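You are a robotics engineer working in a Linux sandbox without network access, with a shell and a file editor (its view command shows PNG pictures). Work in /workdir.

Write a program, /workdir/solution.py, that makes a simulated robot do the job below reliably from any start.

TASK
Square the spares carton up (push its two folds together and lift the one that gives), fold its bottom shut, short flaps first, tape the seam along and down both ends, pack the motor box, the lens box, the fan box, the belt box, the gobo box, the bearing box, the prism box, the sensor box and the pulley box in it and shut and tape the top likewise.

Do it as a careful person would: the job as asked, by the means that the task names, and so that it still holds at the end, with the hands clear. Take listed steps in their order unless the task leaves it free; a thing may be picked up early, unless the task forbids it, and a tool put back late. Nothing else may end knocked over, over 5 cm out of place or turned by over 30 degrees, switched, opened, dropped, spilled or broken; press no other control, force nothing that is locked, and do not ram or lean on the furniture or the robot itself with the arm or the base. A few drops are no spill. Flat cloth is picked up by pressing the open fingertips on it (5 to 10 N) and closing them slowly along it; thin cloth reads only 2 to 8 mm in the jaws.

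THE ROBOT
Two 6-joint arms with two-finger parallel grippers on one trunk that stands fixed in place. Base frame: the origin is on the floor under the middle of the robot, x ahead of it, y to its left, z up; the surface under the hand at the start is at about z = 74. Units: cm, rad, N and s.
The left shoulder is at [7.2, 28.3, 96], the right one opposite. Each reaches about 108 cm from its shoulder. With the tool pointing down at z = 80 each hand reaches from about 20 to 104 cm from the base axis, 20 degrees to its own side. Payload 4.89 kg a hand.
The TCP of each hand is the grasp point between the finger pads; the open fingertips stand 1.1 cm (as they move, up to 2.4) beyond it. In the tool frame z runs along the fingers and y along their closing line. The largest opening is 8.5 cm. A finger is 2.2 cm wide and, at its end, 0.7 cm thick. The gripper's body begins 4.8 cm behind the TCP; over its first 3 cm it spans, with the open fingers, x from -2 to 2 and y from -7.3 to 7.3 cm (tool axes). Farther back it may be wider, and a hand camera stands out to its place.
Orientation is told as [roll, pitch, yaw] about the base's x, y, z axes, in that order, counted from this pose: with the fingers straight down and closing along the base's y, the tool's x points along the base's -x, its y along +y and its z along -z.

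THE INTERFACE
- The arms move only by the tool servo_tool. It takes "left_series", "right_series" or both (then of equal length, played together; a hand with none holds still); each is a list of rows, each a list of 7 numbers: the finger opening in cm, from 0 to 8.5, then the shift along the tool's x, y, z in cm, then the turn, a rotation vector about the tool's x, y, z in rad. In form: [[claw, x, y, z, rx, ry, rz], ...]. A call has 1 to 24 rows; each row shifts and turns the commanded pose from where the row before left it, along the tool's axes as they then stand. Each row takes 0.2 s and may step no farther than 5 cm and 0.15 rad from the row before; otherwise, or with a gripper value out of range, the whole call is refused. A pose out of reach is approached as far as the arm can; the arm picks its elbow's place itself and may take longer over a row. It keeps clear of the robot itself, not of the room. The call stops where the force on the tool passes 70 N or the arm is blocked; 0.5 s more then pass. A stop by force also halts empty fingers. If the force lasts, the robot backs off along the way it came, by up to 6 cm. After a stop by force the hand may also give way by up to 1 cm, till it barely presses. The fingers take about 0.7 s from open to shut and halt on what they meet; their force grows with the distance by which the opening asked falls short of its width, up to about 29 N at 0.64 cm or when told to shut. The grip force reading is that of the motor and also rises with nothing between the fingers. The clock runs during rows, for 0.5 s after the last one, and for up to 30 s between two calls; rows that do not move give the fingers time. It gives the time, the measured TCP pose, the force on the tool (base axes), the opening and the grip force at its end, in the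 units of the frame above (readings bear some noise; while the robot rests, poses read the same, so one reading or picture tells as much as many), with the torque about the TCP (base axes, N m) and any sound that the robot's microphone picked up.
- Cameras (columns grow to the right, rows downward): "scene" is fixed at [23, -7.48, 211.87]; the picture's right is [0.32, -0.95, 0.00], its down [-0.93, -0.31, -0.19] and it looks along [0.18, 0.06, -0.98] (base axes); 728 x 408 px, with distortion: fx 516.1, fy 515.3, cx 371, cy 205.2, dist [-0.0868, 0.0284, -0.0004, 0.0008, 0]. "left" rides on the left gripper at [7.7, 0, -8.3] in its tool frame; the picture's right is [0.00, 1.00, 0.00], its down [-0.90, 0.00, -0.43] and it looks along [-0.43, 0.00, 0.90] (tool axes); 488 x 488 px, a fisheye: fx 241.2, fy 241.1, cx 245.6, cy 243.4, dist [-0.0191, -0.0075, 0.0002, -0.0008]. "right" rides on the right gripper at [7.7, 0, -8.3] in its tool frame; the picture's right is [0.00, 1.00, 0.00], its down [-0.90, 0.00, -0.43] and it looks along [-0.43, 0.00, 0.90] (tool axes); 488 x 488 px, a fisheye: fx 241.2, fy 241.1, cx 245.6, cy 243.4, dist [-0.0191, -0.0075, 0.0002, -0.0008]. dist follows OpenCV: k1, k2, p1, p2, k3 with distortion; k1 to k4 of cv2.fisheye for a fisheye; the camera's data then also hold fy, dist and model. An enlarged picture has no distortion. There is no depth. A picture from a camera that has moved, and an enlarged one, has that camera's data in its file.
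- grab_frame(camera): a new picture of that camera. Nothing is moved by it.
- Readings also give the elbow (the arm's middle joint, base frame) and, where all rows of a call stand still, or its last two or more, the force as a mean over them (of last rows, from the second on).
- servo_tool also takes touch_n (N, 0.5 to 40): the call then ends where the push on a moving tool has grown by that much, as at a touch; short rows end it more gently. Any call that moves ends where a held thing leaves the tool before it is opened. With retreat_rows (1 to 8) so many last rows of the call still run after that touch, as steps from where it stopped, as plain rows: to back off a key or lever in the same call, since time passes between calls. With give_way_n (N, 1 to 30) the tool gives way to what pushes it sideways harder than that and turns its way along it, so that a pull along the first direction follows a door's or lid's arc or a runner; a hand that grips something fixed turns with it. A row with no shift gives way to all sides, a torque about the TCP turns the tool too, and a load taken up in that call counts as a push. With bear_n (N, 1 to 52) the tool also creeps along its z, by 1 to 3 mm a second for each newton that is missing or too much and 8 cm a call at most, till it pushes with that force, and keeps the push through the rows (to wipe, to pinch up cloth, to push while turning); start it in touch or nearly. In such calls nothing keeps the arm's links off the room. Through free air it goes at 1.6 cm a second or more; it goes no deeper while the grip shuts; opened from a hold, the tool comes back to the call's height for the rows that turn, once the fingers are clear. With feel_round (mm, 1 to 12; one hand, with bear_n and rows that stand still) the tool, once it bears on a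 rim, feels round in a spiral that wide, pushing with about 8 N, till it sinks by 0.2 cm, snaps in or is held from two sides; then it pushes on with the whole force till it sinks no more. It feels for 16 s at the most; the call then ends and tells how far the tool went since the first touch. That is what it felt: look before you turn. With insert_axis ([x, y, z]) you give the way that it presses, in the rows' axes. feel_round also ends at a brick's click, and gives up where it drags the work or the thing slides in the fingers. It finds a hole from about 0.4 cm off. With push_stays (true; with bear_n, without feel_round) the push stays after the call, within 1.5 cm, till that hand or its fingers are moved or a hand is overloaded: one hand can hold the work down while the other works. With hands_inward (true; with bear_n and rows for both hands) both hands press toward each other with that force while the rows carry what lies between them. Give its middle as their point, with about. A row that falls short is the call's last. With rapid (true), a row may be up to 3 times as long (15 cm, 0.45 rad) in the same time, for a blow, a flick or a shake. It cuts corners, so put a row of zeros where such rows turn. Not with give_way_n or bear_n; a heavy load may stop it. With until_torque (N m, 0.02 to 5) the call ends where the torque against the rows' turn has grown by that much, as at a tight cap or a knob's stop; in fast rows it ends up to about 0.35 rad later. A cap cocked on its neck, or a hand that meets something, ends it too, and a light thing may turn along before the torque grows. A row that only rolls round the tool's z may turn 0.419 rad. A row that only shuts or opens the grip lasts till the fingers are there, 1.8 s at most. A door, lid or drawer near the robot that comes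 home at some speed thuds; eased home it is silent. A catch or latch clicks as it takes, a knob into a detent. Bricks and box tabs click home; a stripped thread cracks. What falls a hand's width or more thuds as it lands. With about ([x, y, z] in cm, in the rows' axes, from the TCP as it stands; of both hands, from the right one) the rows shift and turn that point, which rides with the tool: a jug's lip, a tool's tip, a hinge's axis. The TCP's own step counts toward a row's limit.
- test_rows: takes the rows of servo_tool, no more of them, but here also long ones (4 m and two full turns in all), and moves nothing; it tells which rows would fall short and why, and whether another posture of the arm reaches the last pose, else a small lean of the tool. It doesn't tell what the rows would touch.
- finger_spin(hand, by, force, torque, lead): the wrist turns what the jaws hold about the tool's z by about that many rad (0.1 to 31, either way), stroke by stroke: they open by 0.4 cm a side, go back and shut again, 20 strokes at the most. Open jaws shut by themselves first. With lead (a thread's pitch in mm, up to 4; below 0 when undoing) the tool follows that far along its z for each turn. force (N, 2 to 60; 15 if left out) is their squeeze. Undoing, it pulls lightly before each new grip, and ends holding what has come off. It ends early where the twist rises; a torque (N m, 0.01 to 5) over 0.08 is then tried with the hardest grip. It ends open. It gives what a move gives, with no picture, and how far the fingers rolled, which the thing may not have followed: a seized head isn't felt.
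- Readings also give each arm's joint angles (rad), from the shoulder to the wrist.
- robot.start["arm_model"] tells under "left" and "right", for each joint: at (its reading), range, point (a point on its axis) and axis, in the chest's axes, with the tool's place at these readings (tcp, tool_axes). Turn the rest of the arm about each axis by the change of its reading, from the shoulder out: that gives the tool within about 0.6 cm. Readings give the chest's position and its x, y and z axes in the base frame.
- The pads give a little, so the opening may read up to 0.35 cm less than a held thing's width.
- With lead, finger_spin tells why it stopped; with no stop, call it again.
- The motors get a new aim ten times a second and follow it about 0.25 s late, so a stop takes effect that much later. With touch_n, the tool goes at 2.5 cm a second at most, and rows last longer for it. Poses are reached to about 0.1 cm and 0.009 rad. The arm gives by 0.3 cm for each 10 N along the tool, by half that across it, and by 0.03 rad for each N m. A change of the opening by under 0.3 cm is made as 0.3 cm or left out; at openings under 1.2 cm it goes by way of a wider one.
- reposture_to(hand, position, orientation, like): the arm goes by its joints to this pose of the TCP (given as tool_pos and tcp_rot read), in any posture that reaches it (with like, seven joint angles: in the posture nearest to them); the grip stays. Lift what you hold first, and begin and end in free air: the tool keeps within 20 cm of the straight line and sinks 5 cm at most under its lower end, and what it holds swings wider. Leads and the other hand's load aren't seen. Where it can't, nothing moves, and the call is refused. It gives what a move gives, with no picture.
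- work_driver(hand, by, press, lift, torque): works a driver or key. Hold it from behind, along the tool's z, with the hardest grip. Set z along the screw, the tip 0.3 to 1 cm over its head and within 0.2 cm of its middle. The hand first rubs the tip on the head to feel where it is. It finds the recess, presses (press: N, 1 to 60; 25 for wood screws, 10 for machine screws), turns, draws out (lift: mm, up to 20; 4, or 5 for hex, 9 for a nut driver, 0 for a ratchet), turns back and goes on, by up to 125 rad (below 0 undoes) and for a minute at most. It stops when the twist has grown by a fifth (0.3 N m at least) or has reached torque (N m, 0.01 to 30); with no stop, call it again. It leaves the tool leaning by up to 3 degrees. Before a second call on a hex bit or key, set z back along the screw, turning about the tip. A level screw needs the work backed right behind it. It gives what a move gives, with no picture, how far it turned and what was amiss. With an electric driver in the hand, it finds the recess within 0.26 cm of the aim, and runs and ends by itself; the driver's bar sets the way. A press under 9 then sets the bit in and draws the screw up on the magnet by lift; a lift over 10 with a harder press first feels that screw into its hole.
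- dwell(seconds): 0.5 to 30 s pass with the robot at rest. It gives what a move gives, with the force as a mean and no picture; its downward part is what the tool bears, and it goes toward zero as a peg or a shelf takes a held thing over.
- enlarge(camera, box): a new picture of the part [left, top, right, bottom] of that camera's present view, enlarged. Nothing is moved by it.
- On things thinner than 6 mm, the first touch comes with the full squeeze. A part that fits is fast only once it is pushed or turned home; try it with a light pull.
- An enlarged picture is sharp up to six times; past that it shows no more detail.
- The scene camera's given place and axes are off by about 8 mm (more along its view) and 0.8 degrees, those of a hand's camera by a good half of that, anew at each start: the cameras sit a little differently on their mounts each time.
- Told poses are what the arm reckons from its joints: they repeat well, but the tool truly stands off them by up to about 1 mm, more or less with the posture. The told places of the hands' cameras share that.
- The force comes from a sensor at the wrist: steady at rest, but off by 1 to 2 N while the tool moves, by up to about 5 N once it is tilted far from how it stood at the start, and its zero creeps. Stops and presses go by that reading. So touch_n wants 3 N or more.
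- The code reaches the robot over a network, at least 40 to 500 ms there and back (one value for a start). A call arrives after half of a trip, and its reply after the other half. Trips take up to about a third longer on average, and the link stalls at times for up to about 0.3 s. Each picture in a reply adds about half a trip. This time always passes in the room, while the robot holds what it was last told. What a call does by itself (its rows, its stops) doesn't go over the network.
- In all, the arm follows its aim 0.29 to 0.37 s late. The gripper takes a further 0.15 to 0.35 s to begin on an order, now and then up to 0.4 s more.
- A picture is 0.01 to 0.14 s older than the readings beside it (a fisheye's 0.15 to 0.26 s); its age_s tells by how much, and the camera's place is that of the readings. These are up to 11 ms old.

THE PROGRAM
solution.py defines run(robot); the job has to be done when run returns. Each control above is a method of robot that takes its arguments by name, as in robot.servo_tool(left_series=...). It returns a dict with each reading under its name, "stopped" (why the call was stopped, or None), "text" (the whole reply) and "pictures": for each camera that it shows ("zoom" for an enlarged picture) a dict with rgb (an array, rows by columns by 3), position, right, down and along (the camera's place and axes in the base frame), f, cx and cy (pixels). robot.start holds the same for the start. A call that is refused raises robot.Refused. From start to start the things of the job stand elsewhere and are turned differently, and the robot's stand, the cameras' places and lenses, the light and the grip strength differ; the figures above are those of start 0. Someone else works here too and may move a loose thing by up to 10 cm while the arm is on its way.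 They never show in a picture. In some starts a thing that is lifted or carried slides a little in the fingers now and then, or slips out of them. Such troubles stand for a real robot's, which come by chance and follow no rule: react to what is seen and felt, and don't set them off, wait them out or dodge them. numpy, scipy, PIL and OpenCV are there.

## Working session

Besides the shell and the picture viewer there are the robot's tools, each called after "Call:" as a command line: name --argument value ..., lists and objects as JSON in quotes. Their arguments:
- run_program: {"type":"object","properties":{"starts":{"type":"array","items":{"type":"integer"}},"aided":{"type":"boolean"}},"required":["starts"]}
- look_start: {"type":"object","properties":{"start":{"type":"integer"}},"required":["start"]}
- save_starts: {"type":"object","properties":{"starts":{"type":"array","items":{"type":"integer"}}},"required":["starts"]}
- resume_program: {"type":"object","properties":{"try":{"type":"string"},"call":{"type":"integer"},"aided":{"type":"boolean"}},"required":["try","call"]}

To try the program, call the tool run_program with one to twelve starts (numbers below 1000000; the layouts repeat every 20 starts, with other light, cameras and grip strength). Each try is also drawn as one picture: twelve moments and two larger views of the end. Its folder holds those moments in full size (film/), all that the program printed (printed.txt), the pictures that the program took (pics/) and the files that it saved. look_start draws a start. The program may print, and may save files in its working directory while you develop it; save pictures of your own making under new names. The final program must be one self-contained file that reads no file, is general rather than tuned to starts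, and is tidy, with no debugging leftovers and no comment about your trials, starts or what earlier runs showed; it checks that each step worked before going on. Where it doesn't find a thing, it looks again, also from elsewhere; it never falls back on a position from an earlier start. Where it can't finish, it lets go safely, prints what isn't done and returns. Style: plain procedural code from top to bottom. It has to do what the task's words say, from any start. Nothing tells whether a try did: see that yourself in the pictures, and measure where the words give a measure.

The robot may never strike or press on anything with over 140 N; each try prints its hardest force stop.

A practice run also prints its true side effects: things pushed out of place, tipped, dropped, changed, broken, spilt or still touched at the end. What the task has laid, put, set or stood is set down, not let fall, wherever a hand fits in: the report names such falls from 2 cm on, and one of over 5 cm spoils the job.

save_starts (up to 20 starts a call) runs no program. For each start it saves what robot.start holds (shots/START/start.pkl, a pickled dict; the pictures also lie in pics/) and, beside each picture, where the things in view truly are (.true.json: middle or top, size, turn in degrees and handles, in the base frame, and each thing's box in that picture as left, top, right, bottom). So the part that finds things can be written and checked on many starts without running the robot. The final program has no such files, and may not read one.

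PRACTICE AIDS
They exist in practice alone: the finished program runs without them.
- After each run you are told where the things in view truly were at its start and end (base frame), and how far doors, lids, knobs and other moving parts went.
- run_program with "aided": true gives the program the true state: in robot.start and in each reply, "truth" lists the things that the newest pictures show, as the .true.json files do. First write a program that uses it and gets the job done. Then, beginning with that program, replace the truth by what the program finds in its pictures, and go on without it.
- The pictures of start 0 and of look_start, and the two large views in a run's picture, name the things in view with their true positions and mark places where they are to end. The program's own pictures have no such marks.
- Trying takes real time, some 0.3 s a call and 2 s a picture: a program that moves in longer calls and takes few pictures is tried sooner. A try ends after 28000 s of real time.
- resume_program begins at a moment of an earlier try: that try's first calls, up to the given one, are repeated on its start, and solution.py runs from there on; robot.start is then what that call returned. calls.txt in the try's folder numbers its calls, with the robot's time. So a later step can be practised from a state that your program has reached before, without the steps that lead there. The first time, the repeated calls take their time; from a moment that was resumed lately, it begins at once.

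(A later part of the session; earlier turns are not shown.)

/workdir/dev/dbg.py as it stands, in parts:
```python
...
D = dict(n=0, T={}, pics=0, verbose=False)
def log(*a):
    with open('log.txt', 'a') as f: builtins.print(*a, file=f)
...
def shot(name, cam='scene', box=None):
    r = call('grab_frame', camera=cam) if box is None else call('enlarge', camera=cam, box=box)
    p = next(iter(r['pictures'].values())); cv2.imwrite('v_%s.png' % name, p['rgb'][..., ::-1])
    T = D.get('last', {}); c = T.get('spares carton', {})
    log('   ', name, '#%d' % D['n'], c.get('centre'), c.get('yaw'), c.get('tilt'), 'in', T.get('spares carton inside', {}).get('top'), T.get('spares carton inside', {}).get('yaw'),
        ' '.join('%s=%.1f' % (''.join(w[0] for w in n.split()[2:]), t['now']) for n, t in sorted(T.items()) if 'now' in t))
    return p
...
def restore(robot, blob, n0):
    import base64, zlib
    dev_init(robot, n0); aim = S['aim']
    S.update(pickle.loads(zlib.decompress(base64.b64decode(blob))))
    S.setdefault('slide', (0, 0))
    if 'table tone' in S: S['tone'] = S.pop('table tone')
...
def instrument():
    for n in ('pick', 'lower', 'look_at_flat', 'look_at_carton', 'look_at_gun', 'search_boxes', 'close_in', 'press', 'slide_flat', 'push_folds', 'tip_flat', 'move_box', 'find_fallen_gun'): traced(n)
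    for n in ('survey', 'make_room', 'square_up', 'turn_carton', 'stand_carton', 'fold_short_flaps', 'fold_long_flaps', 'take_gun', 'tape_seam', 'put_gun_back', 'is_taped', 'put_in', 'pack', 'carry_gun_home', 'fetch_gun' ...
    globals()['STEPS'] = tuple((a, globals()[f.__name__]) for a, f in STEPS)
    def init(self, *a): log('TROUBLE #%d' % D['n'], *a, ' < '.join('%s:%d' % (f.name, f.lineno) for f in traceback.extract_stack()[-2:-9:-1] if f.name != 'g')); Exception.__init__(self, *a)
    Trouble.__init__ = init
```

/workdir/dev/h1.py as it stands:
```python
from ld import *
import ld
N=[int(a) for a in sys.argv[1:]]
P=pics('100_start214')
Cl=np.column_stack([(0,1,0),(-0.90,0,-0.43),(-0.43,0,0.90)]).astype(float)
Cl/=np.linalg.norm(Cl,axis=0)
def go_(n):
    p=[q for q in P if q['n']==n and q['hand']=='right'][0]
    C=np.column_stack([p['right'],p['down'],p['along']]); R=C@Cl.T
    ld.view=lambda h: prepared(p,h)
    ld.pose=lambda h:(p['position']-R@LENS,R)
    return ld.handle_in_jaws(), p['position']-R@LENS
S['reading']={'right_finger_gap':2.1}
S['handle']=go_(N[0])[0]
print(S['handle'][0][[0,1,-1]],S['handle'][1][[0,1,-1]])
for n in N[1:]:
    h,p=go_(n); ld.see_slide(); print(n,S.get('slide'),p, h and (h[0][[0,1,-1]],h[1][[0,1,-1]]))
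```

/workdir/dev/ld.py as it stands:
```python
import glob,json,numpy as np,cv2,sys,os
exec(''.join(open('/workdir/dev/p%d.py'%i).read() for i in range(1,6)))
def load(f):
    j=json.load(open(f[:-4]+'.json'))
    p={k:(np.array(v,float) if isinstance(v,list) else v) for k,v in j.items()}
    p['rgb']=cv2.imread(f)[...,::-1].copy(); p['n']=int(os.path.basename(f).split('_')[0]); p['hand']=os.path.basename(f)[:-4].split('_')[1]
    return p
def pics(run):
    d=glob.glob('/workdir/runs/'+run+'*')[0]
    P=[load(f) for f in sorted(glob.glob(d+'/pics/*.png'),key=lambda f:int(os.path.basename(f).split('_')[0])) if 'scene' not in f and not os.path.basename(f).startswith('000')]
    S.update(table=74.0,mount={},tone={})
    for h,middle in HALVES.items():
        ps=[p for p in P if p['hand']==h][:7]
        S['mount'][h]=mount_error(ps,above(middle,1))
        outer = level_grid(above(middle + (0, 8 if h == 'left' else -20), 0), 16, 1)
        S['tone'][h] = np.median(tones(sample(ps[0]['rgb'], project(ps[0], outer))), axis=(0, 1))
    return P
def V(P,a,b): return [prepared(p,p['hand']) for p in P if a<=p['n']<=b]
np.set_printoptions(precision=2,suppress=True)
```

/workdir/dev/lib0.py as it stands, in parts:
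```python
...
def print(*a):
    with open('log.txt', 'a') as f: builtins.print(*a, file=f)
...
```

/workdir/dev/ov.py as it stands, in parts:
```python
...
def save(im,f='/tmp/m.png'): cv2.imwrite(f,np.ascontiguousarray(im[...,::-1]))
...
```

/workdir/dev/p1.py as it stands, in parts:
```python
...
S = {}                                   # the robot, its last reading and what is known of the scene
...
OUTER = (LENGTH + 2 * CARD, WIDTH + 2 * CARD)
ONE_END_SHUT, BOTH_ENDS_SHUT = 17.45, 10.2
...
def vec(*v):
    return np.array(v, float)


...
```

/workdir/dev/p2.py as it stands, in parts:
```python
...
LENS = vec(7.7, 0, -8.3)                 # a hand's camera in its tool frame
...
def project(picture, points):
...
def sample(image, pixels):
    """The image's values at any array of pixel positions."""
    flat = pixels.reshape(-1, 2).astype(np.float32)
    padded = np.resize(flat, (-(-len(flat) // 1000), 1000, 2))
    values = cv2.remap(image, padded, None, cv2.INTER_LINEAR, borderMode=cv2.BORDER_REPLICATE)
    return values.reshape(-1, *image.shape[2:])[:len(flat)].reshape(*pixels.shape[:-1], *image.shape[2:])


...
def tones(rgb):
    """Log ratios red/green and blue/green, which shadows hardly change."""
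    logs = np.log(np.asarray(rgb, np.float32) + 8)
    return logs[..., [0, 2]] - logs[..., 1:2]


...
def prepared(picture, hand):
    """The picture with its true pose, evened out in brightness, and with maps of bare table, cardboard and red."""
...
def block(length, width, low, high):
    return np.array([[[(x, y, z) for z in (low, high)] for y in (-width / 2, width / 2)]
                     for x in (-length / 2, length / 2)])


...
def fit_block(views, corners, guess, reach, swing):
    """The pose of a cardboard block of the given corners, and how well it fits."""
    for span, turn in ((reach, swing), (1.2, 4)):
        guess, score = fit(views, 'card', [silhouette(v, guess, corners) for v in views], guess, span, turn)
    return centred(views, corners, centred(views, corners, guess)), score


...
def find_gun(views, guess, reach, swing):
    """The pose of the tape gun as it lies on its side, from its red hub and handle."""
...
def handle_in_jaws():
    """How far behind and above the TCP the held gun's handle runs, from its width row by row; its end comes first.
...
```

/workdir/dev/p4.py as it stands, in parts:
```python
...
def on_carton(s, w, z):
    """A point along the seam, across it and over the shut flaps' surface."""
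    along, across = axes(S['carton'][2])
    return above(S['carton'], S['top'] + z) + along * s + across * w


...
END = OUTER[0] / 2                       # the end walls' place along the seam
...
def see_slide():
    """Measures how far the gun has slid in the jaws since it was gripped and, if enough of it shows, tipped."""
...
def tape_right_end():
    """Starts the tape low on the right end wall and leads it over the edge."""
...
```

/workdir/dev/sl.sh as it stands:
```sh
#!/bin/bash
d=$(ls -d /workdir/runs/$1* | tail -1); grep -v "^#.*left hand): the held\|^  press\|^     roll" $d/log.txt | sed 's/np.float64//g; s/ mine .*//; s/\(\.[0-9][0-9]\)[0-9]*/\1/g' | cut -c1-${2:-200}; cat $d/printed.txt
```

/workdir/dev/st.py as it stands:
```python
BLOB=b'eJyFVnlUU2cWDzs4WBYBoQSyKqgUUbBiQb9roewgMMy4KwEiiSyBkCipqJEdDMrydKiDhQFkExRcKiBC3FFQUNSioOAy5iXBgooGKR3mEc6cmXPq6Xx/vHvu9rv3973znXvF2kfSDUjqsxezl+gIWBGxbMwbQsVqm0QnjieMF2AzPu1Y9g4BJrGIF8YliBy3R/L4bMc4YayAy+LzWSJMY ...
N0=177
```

View /tmp/m.png

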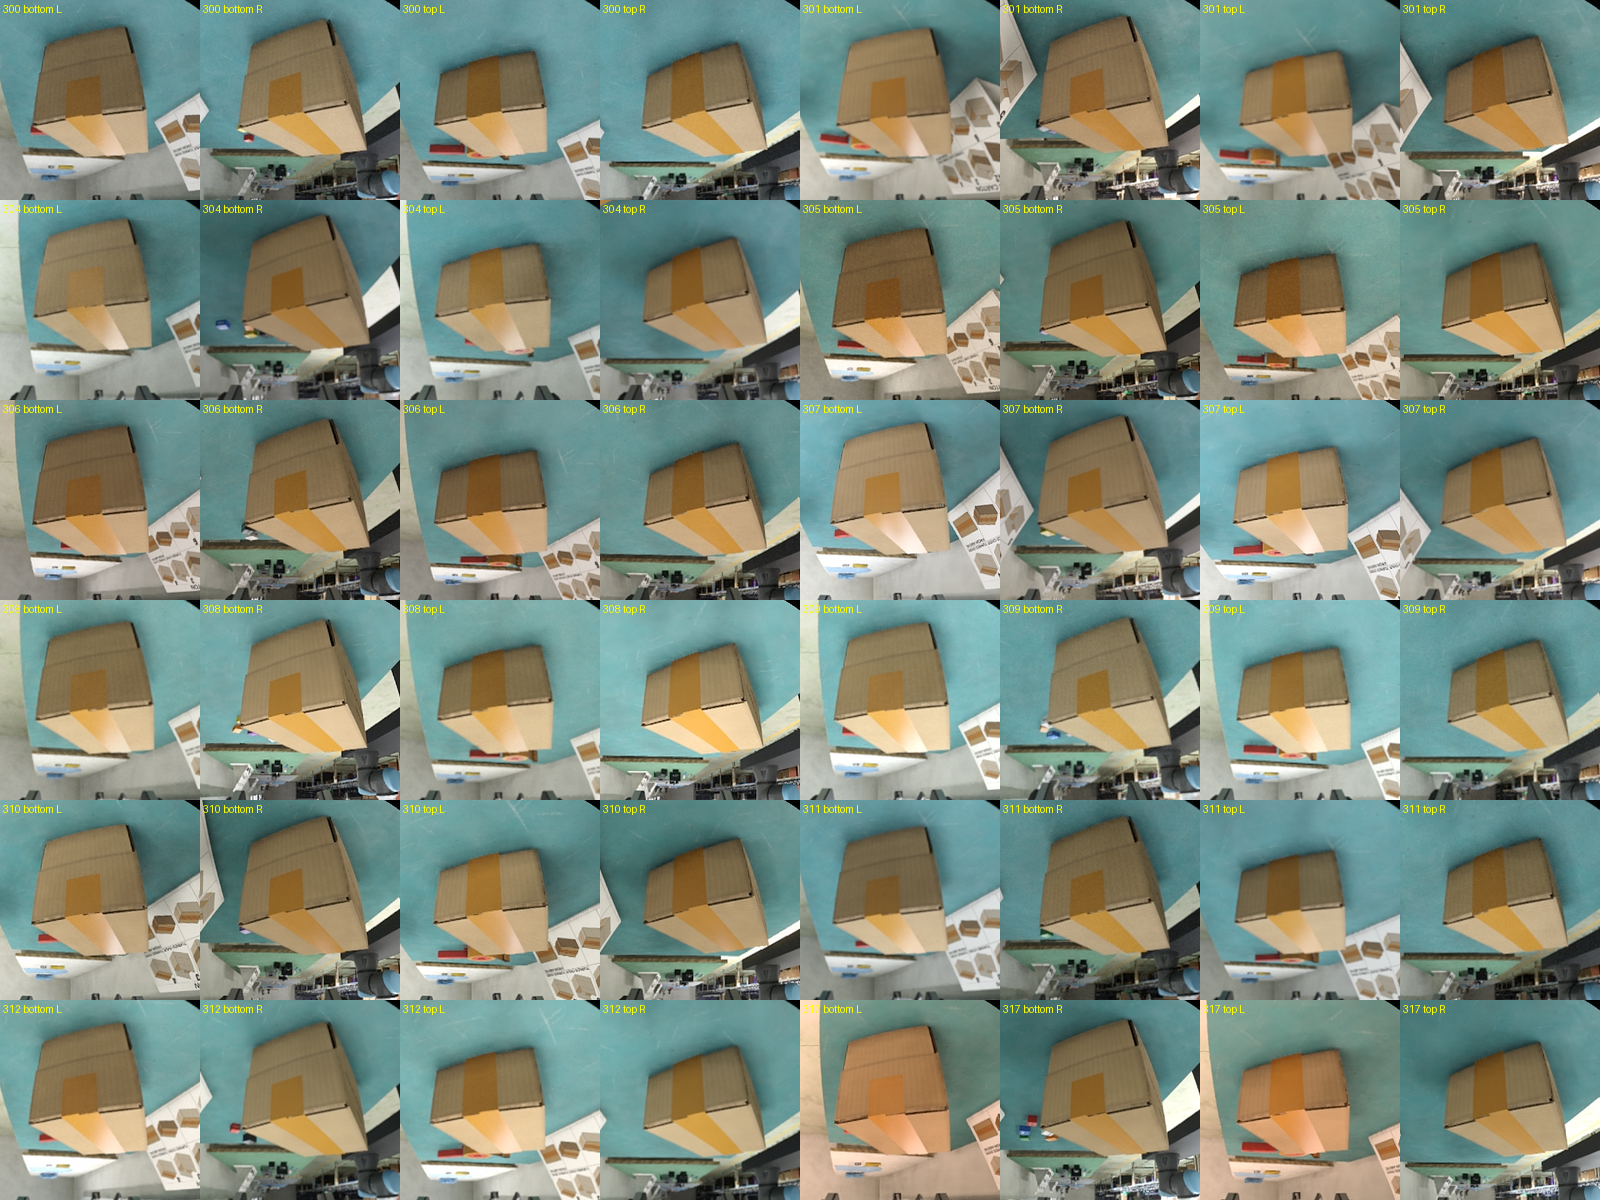

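```bash
cd /workdir/runs/103_start306/pics; python3 -c "
from PIL import Image, ImageDraw
W=Image.new('RGB',(1500,1000))
for k,n in enumerate((457,619,779)):
  for r,f in enumerate(('%d_left'%n,'%d_right'%(n+1))):
    im=Image.open(f+'.png').convert('RGB').crop((140,30,390,280)).resize((500,500),Image.LANCZOS).point(lambda v:int(255*(v/255)**0.75)); ImageDraw.Draw(im).text((3,3),f,fill=(255,255,0)); W.paste(im,(k*500,r*500))
W.save('/tmp/m.png')"; cd /workdir/dev; cat > h3.py <<'E'
from ld import *
import ld
def check(P,n,top):
    S['top']=top
    prev=sorted([p for p in P if p['n']<n],key=lambda p:p['n'])[-2:]
    S['carton'],sc=fit_block([prepared(p,p['hand']) for p in prev],block(*OUTER,0,top),vec(50,-15,-55),12,30)
    spots = [(s, 0) for s in range(-10, 11, 2)] + [(s, -z) for s in (-END, END) for z in (1, 2, 3, 4)]
    points = np.array([[on_carton(s, w, z) for w in (-1.3, 0, 1.3, -5, 5)] for s, z in spots])
    out=[]
    for v,hidden_end in zip(V(P,n,n+1),(END,-END)):
        orange = tones(sample(v['smooth'], project(v, points))) @ (1, -1)
        visible = [s != hidden_end for s, _ in spots]
        out.append((np.median(orange[:, :3], axis=1) - orange[:, 3:].mean(1)) * visible)
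    return np.array(out)
if __name__=='__main__':
    np.set_printoptions(linewidth=200)
    P=pics('103_start306')
    for n in (457,619,779): print(n); print(check(P,n,ONE_END_SHUT))
E
python3 h3.py
```

```text
457
[[ 0.75  0.62  0.46  0.25  0.07 -0.04 -0.1  -0.15 -0.17 -0.17 -0.11  0.58  0.55  0.57  0.52 -0.   -0.   -0.   -0.  ]
 [ 0.84  0.89  0.88  0.86  0.81  0.79  0.76  0.76  0.78  0.81  0.82  0.    0.    0.   -0.    0.83  0.42  0.01  0.01]]
619
[[ 0.78  0.69  0.64  0.55  0.47  0.41  0.38  0.33  0.28  0.23  0.15  0.59  0.57  0.6   0.58  0.    0.   -0.   -0.  ]
 [ 0.81  0.92  0.86  0.82  0.79  0.75  0.77  0.75  0.77  0.8   0.82  0.    0.    0.   -0.    0.81  0.38 -0.    0.01]]
779
[[ 0.74  0.69  0.63  0.54  0.46  0.43  0.37  0.32  0.27  0.2   0.12  0.57  0.57  0.55  0.55  0.    0.   -0.   -0.  ]
 [ 0.81  0.88  0.86  0.86  0.85  0.79  0.77  0.77  0.8   0.81  0.83  0.    0.    0.   -0.    0.81  0.74  0.78  0.77]]
```

View /tmp/m.png

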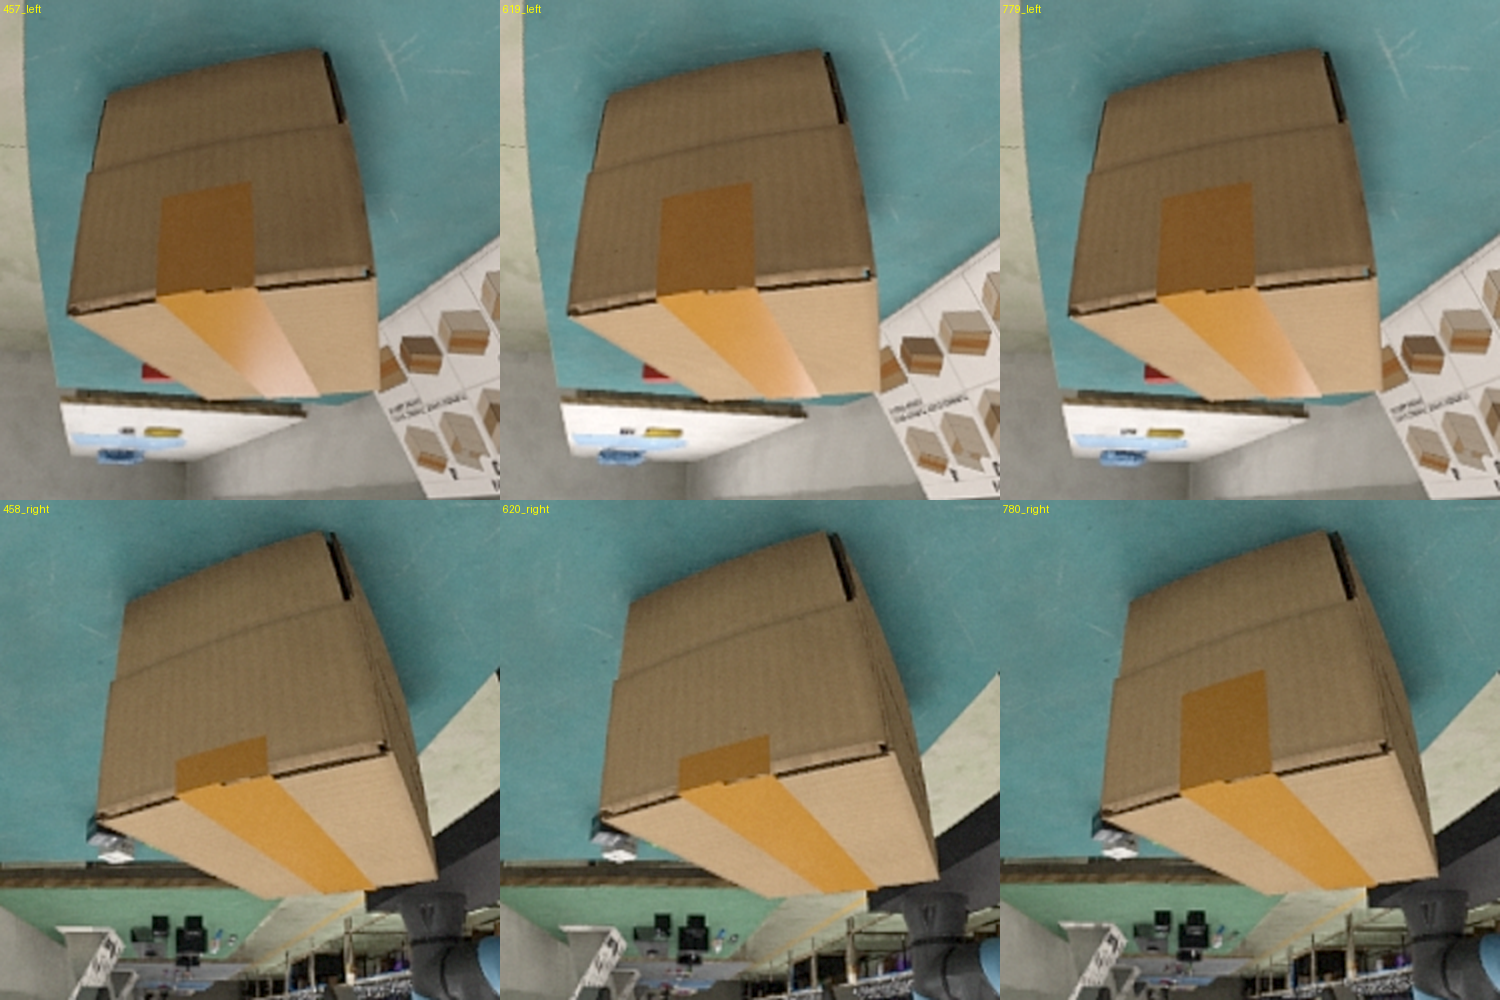

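```bash
cd /workdir/dev; ls /workdir/runs/103_start306/pics | grep png | sort -n | awk -F_ '$1>290 && $1<790' | sed 's/.png//; s/_right/R/; s/_left/L/' | tr '\n' ' '; echo; sed -n 272,322p /workdir/runs/103_start306/calls.txt | awk '{printf "%s:%s:%s ", $1,$2,substr($4,1,4)}'; echo; sed -i "s/^P=pics(.*/P=pics(sys.argv[1])/; s/sys.argv\[1:\]/sys.argv[2:]/" h1.py; cat h1.py | head -5
```

```text
291R 311R 314R 318R 321R 327R 332R 336R 339R 362R 400R 427R 431R 435R 446R 449R 453L 454R 457L 458R 475R 478R 482R 485R 490R 496R 500R 503R 524R 562R 589R 594R 598R 608R 611R 615L 616R 619L 620R 636R 639R 643R 646R 651R 657R 661R 664R 686R 722R 749R 753R 757R 767R 770R 774L 775R 779L 780R 
272:488.4:serv 273:491.4:serv 274:492.5:dwel 275:492.7:grab 276:495.4:serv 277:496.5:dwel 278:496.6:grab 279:498.9:serv 280:501.7:serv 281:503.6:serv 282:504.8:dwel 283:504.9:grab 284:510.5:serv 285:513.5:serv 286:515.7:serv 287:516.8:dwel 288:516.9:grab 289:517.9:serv 290:520.3:repo 291:521.5:dwel 292:521.6:grab 293:522.8:serv 294:523.9:dwel 295:524.0:grab 296:525.0:serv 297:526.2:dwel 298:527.3:serv 299:528.3:serv 300:529.2:serv 301:530.2:serv 302:531.1:serv 303:532.1:serv 304:533.1:serv 305:534.0:serv 306:535.0:serv 307:535.9:serv 308:536.9:serv 309:537.8:serv 310:538.8:serv 311:539.8:serv 312:540.7:serv 313:541.7:serv 314:545.0:serv 315:546.2:serv 316:547.3:dwel 317:547.4:grab 318:548.4:serv 319:549.6:dwel 320:550.5:serv 321:551.5:serv 322:552.4:serv 
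from ld import *
import ld
N=[int(a) for a in sys.argv[2:]]
P=pics(sys.argv[1])
Cl=np.column_stack([(0,1,0),(-0.90,0,-0.43),(-0.43,0,0.90)]).astype(float)
```

```bash
cd /workdir/dev; f(){ python3 h1.py "$@" | sed 's/np.float64//g; s/\(\.[0-9][0-9]\)[0-9]*/\1/g' | cut -c1-70; }; f 103_start306 327 332 336 339 362 400 427;  f 103_start306 490 496 500 503 524 562; f 103_start306 651 657 661 664 686 722; cat > h2.py <<'E'
# python3 h2.py RUN call handle_pic gun_from gun_to carton_from carton_to top
from ld import *
import ld,pickle,zlib,base64
run=sys.argv[1]; n0,hp,g0,g1,c0,c1=map(int,sys.argv[2:8]); top=float(sys.argv[8])
P=pics(run)
Cl=np.column_stack([(0,1,0),(-0.90,0,-0.43),(-0.43,0,0.90)]).astype(float); Cl/=np.linalg.norm(Cl,axis=0)
p=[q for q in P if q['n']==hp][0]
R=np.column_stack([p['right'],p['down'],p['along']])@Cl.T
ld.view=lambda h: prepared(p,h); ld.pose=lambda h:(p['position']-R@LENS,R)
S['handle']=ld.handle_in_jaws()
S['gun']=find_gun(V(P,g0,g1),vec(54,-55,10),20,60)
S['carton'],sc=fit_block(V(P,c0,c1),block(*OUTER,0,top),vec(50,-15,-55),12,30)
S.update(top=top,bench=vec(50,-15,-82),slide=(0,0),opening={'left':7.0,'right':0})
print(S['gun'],S['carton'],sc)
open('st.py','w').write('BLOB=%r\nN0=%d\n'%(base64.b64encode(zlib.compress(pickle.dumps(S))),n0))
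E
python3 h2.py 103_start306 292 327 318 321 311 314 17.45; cat > t2.py <<'E'
def run(robot):
    restore(robot,BLOB,N0); instrument(); D['verbose']=True
    try:
        see_slide()
        tape_right_end(); log(D.get('rolls'))
        shot('a','scene')
    except Exception: log(traceback.format_exc())
E
./mk.sh p1.py p2.py p3.py p4.py p5.py dbg.py st.py t2.py; grep -h -A3 "== take_gun1" /workdir/runs/101_start214/log.txt | head -3;  grep -h "     roll" /workdir/runs/102_start218/log.txt /workdir/runs/101_start214/log.txt | head -3 | cut -c1-900
```

```text
[11.12 10.55  7.18] [1.05 0.95 1.09]
332 ((0.16), (3.77)) [ 54.65 -55.35 104.75] (array([10.86, 10.41,  7.2
336 ((0.13), (2.52)) [ 63.94 -34.03 103.48] (array([10.93, 10.39,  7.2
339 ((0.12), (2.66)) [ 64.25 -34.64 102.69] (array([10.93, 10.39,  7.2
362 ((0.47), (3.18)) [ 55.09 -21.02 113.26] (array([10.57, 10.02,  6.9
400 ((0.41), (2.76)) [32.06 12.36 95.53] (array([10.65, 10.13,  6.99])
427 ((0.47), (2.63)) [ 36.13   6.38 103.17] (array([10.58, 10.07,  6.9
[11.38 10.77  7.32] [0.93 0.87 1.01]
496 ((0.19), (4.59)) [ 55.22 -55.36 104.84] (array([11.07, 10.61,  7.4
500 ((0.12), (3.36)) [ 63.86 -34.36 103.49] (array([11.18, 10.63,  7.4
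503 ((0.17), (3.46)) [ 64.22 -34.93 102.77] (array([11.13, 10.57,  7.4
524 ((0.43), (5.57)) [ 54.93 -21.38 113.34] (array([10.8 , 10.27,  7.3
562 ((0.39), (5.76)) [31.68 11.76 95.54] (array([10.85, 10.36,  7.33])
[11.23 10.62  7.24] [0.99 0.96 1.08]
657 ((0.18), (4.60)) [ 55.09 -55.4  104.85] (array([10.92, 10.4 ,  7.3
661 ((0.12), (3.50)) [ 64.04 -34.44 103.46] (array([11.02, 10.52,  7.3
664 ((0.16), (3.63)) [ 64.41 -35.06 102.71] (array([10.98, 10.45,  7.3
686 ((0.52), (7.20)) [ 55.15 -21.37 113.31] (array([10.5 , 10.03,  7.1
722 ((0.50), (7.43)) [31.84 11.64 95.41] (array([10.52, 10.08,  7.22])
[ 63.83 -65.89  16.78] [ 50.97 -14.95 -56.12] 0.7898858388264974
== take_gun1 at #184 t400 mine [ 51.12 -13.74 -54.49] true [44.9, -18.0, 86.4] -54.0 90 in [51.2, -13.5, 90.6] -54.0 bbf=90 bw=91 fbf=90 ftf=-5 lbf=90 lw=89 rbf=90 rw=89
     -> True 
   slide #186 0.06 -0.4 true -0.05 -1.3
     roll #226 2.21 11.3,-5.4@110:0.8/1.9 11.3,-5.4@110:1.2/1.6 11.3,-5.4@110:4.0/1.4 11.3,-5.4@110:4.6/1.3 11.3,-5.4@110:4.7/1.2 11.3,-4.7@110:4.2/1.1 11.3,-4.1@110:4.5/1.0r 11.3,-3.4@110:5.5/1.0 11.3,-2.7@110:4.6/1.0 11.3,-2.1@110:5.1/0.9r 11.3,-1.4@110:5.5/0.9 11.3,-0.7@110:5.2/0.9 11.3,-0.1@110:3.5/0.7 11.3,0.6@110:1.0/0.5r
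     roll #241 2.21 10.6,0.0@70:0.3/1.9 10.6,0.0@70:0.6/1.6 10.6,0.0@70:0.6/1.3 10.6,0.0@70:-0.1/1.0 10.6,0.0@70:5.5/0.9 10.4,0.0@70:8.4/0.8 10.0,0.0@70:9.4/0.9 9.0,0.0@70:7.6/0.8 8.0,0.0@70:10.7/0.9r
     roll #251 2.21 6.5,0.0@66:10.1/0.9r 4.5,0.0@66:10.1/0.9r 2.0,0.0@66:9.8/1.0r -0.5,0.0@66:7.5/0.9r -3.0,0.0@66:9.7/0.9r -5.5,0.0@66:9.0/0.9r -8.0,0.0@66:9.2/0.9r -9.5,0.0@66:8.8/0.9
```

Call:
resume_program --try "103_start306" --call 292 --aided true

```text
start 306: the program ran to its end; ended at 558 s after 37 calls; force stops 0; side effects: sp carton back bottom is still touched; sp carton front bottom is still touched; sp gun is still touched; picture: runs/104_start306/film.png
truly, at the start (base frame, cm): spares carton middle [53.3, -23.9, 74.2], turned -100.0 degrees; motor box middle [69.0, 19.9, 75.8], turned 62.0 degrees; spares carton inside top [49.1, -23.1, 81.8], turned -100.0 degrees; lens box middle [71.2, -7.1, 75.6], turned -11.0 degrees; fan box middle [37.2, 12.9, 75.2], turned -106.0 degrees; belt box middle [47.3, -5.1, 75.1], turned -113.0 degrees; gobo box middle [42.8, 5.1, 75.0], turned -110.0 degrees; bearing box middle [51.2, 11.5, 75.4], turned -1.0 degrees; prism box middle [73.2, 5.0, 75.5], turned -143.0 degrees; sensor box middle [62.7, 9.2, 75.0], turned -107.0 degrees; pulley box middle [55.3, -6.6, 75.3], turned -88.0 degrees; spares carton back wall middle [50.6, -38.6, 75.1], turned to 178.0 degrees (shut 90.0, open 0.0); spares carton left wall middle [53.9, -20.4, 74.8], turned to 2.0 degrees (shut 90.0, open 0.0); spares carton front top flap middle [61.7, -25.4, 74.2], turned to 0.0 degrees (shut 90.0, open 0.0); spares carton left top flap middle [62.0, -21.9, 74.8], turned to 0.0 degrees (shut 90.0, open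 0.0); spares carton back top flap middle [59.1, -40.2, 75.1], turned to 0.0 degrees (shut 90.0, open 0.0)
truly, at the end (base frame, cm): spares carton middle [44.7, -19.4, 86.4], turned -55.0 degrees; motor box middle [69.0, 19.9, 75.8], turned 62.0 degrees; spares carton inside top [51.0, -15.0, 90.6], turned -55.0 degrees; lens box middle [68.5, 28.5, 75.6], turned -55.0 degrees; fan box middle [38.5, 14.8, 75.2], turned -55.0 degrees; belt box middle [52.7, 22.7, 75.1], turned -145.0 degrees; gobo box middle [44.9, 20.1, 75.0], turned -55.0 degrees; bearing box middle [51.3, 14.8, 75.4], turned 35.0 degrees; prism box middle [61.2, 23.5, 75.5], turned -145.0 degrees; sensor box middle [61.6, 14.7, 75.0], turned -144.0 degrees; pulley box middle [38.5, 25.4, 75.3], turned -54.0 degrees; spares carton left bottom flap middle [46.8, -9.2, 90.8], turned to 90.0 degrees (shut 90.0, open 0.0); spares carton left wall middle [44.7, -6.0, 86.4], turned to 88.3 degrees (shut 90.0, open 0.0); red tape gun middle [55.1, -21.6, 107.5], turned -57.0 degrees; spares carton front bottom flap middle [47.8, -17.2, 91.2], turned to 90.3 degrees (shut 90.0, open 0.0); spares carton back bottom flap middle [54.4, -13.1, 91.2], turned to 90.3 degrees (shut 90.0, open 0.0)
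truly, parts that move: spares carton back wall turns from 90 (shut) to 0 (open) degrees: 178 at the start, 71.2 to 178 on the way, 91.7 at the end; spares carton left wall turns from 90 (shut) to 0 (open) degrees: 2 at the start, 2 to 108.8 on the way, 88.3 at the end; spares carton front top flap turns from 90 (shut) to 0 (open) degrees: 0 at the start, 0 to 0 on the way, 0 at the end; spares carton left top flap turns from 90 (shut) to 0 (open) degrees: 0 at the start, 0 to 0 on the way, 0 at the end; spares carton back top flap turns from 90 (shut) to 0 (open) degrees: 0 at the start, 0 to 0 on the way, 0 at the end; spares carton left bottom flap turns from 90 (shut) to 0 (open) degrees: 0 at the start, 0 to 91.7 on the way, 90 at the end; spares carton front bottom flap turns from 90 (shut) to 0 (open) degrees: 0 at the start, 0 to 90.4 on the way, 90.3 at the end; spares carton back bottom flap turns from 90 (shut) to 0 (open) degrees: 0 at the start, 0 to 90.3 on the way, 90.3 at the end
```

```bash
cd /workdir/dev; cut -c1-420 /workdir/runs/104_start306/log.txt
```

```text
   slide #293 0.13 2.5 true 0.18 2.4
#294 servo t523 L [46.2 -9.8 92.5] [-2.8  1.3 16.1] 7.56 R [ 64.2 -34.7 102.7] [ 5.8 -0.4 -2.9] 2.2  
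#295 dwell t524 L [46.2 -9.8 92.5] [-2.4  1.1 16.2] 7.56 R [ 64.2 -34.6 102.7] [ 5.8 -0.2 -2.8] 2.2  
   slide #296 0.13 2.7 true 0.19 3.1
#297 servo t525 L [46.2 -9.8 92.5] [-2.5  0.7 16.2] 7.56 R [ 64.2 -34.6 102.7] [ 5.6  0.  -2.8] 2.2  
#298 dwell t526 L [46.2 -9.8 92.5] [-2.5  0.9 16.3] 7.56 R [ 64.2 -34.6 102.7] [ 5.9 -0.4 -3.1] 2.2  
#299 servo t528 L [46.2 -9.8 92.5] [-2.   0.7 16. ] 7.56 R [ 63.6 -33.5 102.8] [ 5.7 -0.6 -2.5] 2.2  
#300 servo t529 L [46.2 -9.8 92.5] [-2.4  0.8 16.1] 7.56 R [ 63.4 -33.3 102.8] [ 6.6 -2.8 -3. ] 2.2  
#301 servo t530 L [46.2 -9.8 92.5] [-2.2  1.  16.2] 7.56 R [ 63.3 -33.1 102.9] [ 6.4 -3.1 -3.1] 2.2  
#302 servo t530 L [46.2 -9.8 92.5] [-2.4  1.  16. ] 7.56 R [ 63.  -32.9 102.8] [ 7.5 -4.1 -2.4] 2.24  
#303 servo t531 L [46.2 -9.8 92.5] [-2.1  1.  16. ] 7.56 R [ 63.  -32.8 102.9] [ 7.6 -4.2 -2.8] 2.24  
#304 servo t532 L [46.2 -9.8 92.5] [-2.3  1.  15.9] 7.56 R [ 62.9 -32.7 102.8] [ 7.7 -4.9 -2.1] 2.24  
#305 servo t533 L [46.2 -9.8 92.5] [-2.3  1.  15.9] 7.56 R [ 62.8 -32.6 103.5] [ 7.  -4.2 -3.4] 2.28  
#306 servo t534 L [46.2 -9.8 92.5] [-2.8  1.5 16.2] 7.56 R [ 62.8 -32.5 104.2] [ 6.8 -4.2 -3. ] 2.28  
#307 servo t535 L [46.2 -9.8 92.4] [-2.6  1.4 16.5] 7.56 R [ 62.7 -32.4 104.9] [ 7.2 -3.  -4. ] 2.28  
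#308 servo t536 L [46.2 -9.8 92.4] [-2.7  1.6 16.3] 7.56 R [ 62.6 -32.3 105.5] [ 7.1 -4.2 -3.1] 2.32  
#309 servo t537 L [46.2 -9.8 92.4] [-2.5  1.5 16.2] 7.56 R [ 62.5 -32.1 106.2] [ 7.4 -3.7 -3.3] 2.36  
#310 servo t538 L [46.2 -9.8 92.4] [-2.4  1.5 16.1] 7.56 R [ 62.4 -32.  106.8] [ 7.6 -5.1 -2.2] 2.36  rip
#311 servo t539 L [46.2 -9.8 92.4] [-2.5  1.7 16.2] 7.56 R [ 62.4 -31.9 107.5] [ 7.7 -4.8 -3.3] 2.4  
#312 servo t540 L [46.2 -9.8 92.4] [-2.6  1.5 16.1] 7.56 R [ 62.4 -31.9 108.1] [ 8.1 -4.2 -3.4] 2.4  
#313 servo t541 L [46.2 -9.8 92.4] [-2.8  1.8 16.3] 7.56 R [ 62.3 -31.8 108.9] [ 7.3 -4.3 -1.6] 2.4  rip
     roll #313 2.4 11.3,-5.4@110:0.1/1.9 11.3,-5.4@110:2.4/1.6 11.3,-5.4@110:2.5/1.3 11.3,-5.4@110:4.0/1.1 11.3,-5.4@110:4.1/1.0 11.3,-5.4@110:4.7/0.9 11.3,-4.7@110:3.8/0.8 11.3,-4.1@110:3.7/0.6 11.3,-3.4@110:2.9/0.4 11.3,-2.7@110:3.8/0.2 11.3,-2.1@110:3.6/0.1 11.3,-1.4@110:4.8/0.0r 11.3,-0.7@110:4.7/-0.0 11.3,-0.1@110:4.4/-0.1 11.3,0.6@110:4.0/-0.2r
#314 servo t544 L [46.2 -9.8 92.4] [-2.   1.  15.9] 7.56 R [ 56.1 -22.6 112.8] [ 5.4 -1.5 -3.4] 2.2  
#315 servo t546 L [46.2 -9.8 92.5] [-2.2  1.  16. ] 7.56 R [ 55.1 -21.  113.3] [ 4.6 -0.7 -3.4] 2.2  
#316 dwell t547 L [46.2 -9.8 92.4] [-2.3  1.3 16.2] 7.56 R [ 55.1 -21.  113.3] [ 4.7 -0.4 -3.5] 2.2  
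   slide #317 0.52 5.9 true 0.53 6.2
#318 servo t548 L [46.2 -9.8 92.4] [-2.1  1.  16.1] 7.56 R [ 55.  -20.8 113.6] [ 4.5 -1.1 -3.3] 2.2  
#319 dwell t549 L [46.2 -9.8 92.4] [-2.2  1.1 16.2] 7.56 R [ 55.  -20.8 113.6] [ 4.5 -1.  -3.1] 2.2  
#320 servo t550 L [46.2 -9.8 92.4] [-2.3  1.2 16.1] 7.56 R [ 54.9 -20.7 112.7] [ 5.2 -0.7 -3.4] 2.2  
#321 servo t551 L [46.2 -9.8 92.4] [-2.   1.2 16.2] 7.56 R [ 54.9 -20.7 112.4] [ 5.3 -0.3 -2.8] 2.2  
#322 servo t552 L [46.2 -9.8 92.4] [-2.   1.  16.2] 7.56 R [ 54.8 -20.7 112.1] [ 5.6 -0.5 -3.6] 2.2  
#323 servo t553 L [46.2 -9.8 92.4] [-2.1  1.  15.9] 7.56 R [ 54.9 -20.7 111.8] [ 5.1 -1.2 -2.5] 2.2  
#324 servo t554 L [46.2 -9.8 92.4] [-1.5  0.7 15.7] 7.56 R [ 54.9 -20.7 111.7] [ 4.8 -0.5  3.6] 2.2  rip
#325 servo t555 L [46.2 -9.8 92.4] [-1.7  0.8 15.7] 7.56 R [ 54.8 -20.4 111.6] [ 5.4 -1.5  4.7] 2.2  
#326 servo t556 L [46.2 -9.8 92.4] [-1.6  0.6 16. ] 7.56 R [ 54.6 -20.1 111.6] [ 5.7 -1.8  4.6] 2.2  
#327 servo t557 L [46.2 -9.8 92.4] [-1.4  0.7 15.7] 7.56 R [ 54.  -19.3 111.6] [ 5.8 -1.6  6.2] 2.2  
#328 servo t558 L [46.2 -9.8 92.4] [-1.5  0.6 15.8] 7.56 R [ 53.4 -18.5 111.6] [ 5.6 -0.6  5.9] 2.2  rip
     roll #328 2.2 10.6,0.0@70:-0.3/1.9 10.6,0.0@70:0.3/1.6 10.6,0.0@70:-0.5/1.3 10.6,0.0@70:0.6/1.0 10.6,0.0@70:6.7/0.9r 10.4,0.0@70:7.8/0.9 10.0,0.0@70:7.7/0.8 9.0,0.0@70:9.3/0.8 8.0,0.0@70:9.0/0.8r
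None
    a #329 [44.7, -19.4, 86.4] -55.0 90 in [51.0, -15.0, 90.6] -55.0 bbf=90.3 fbf=90.3 lbf=90.0 lw=88.3
```

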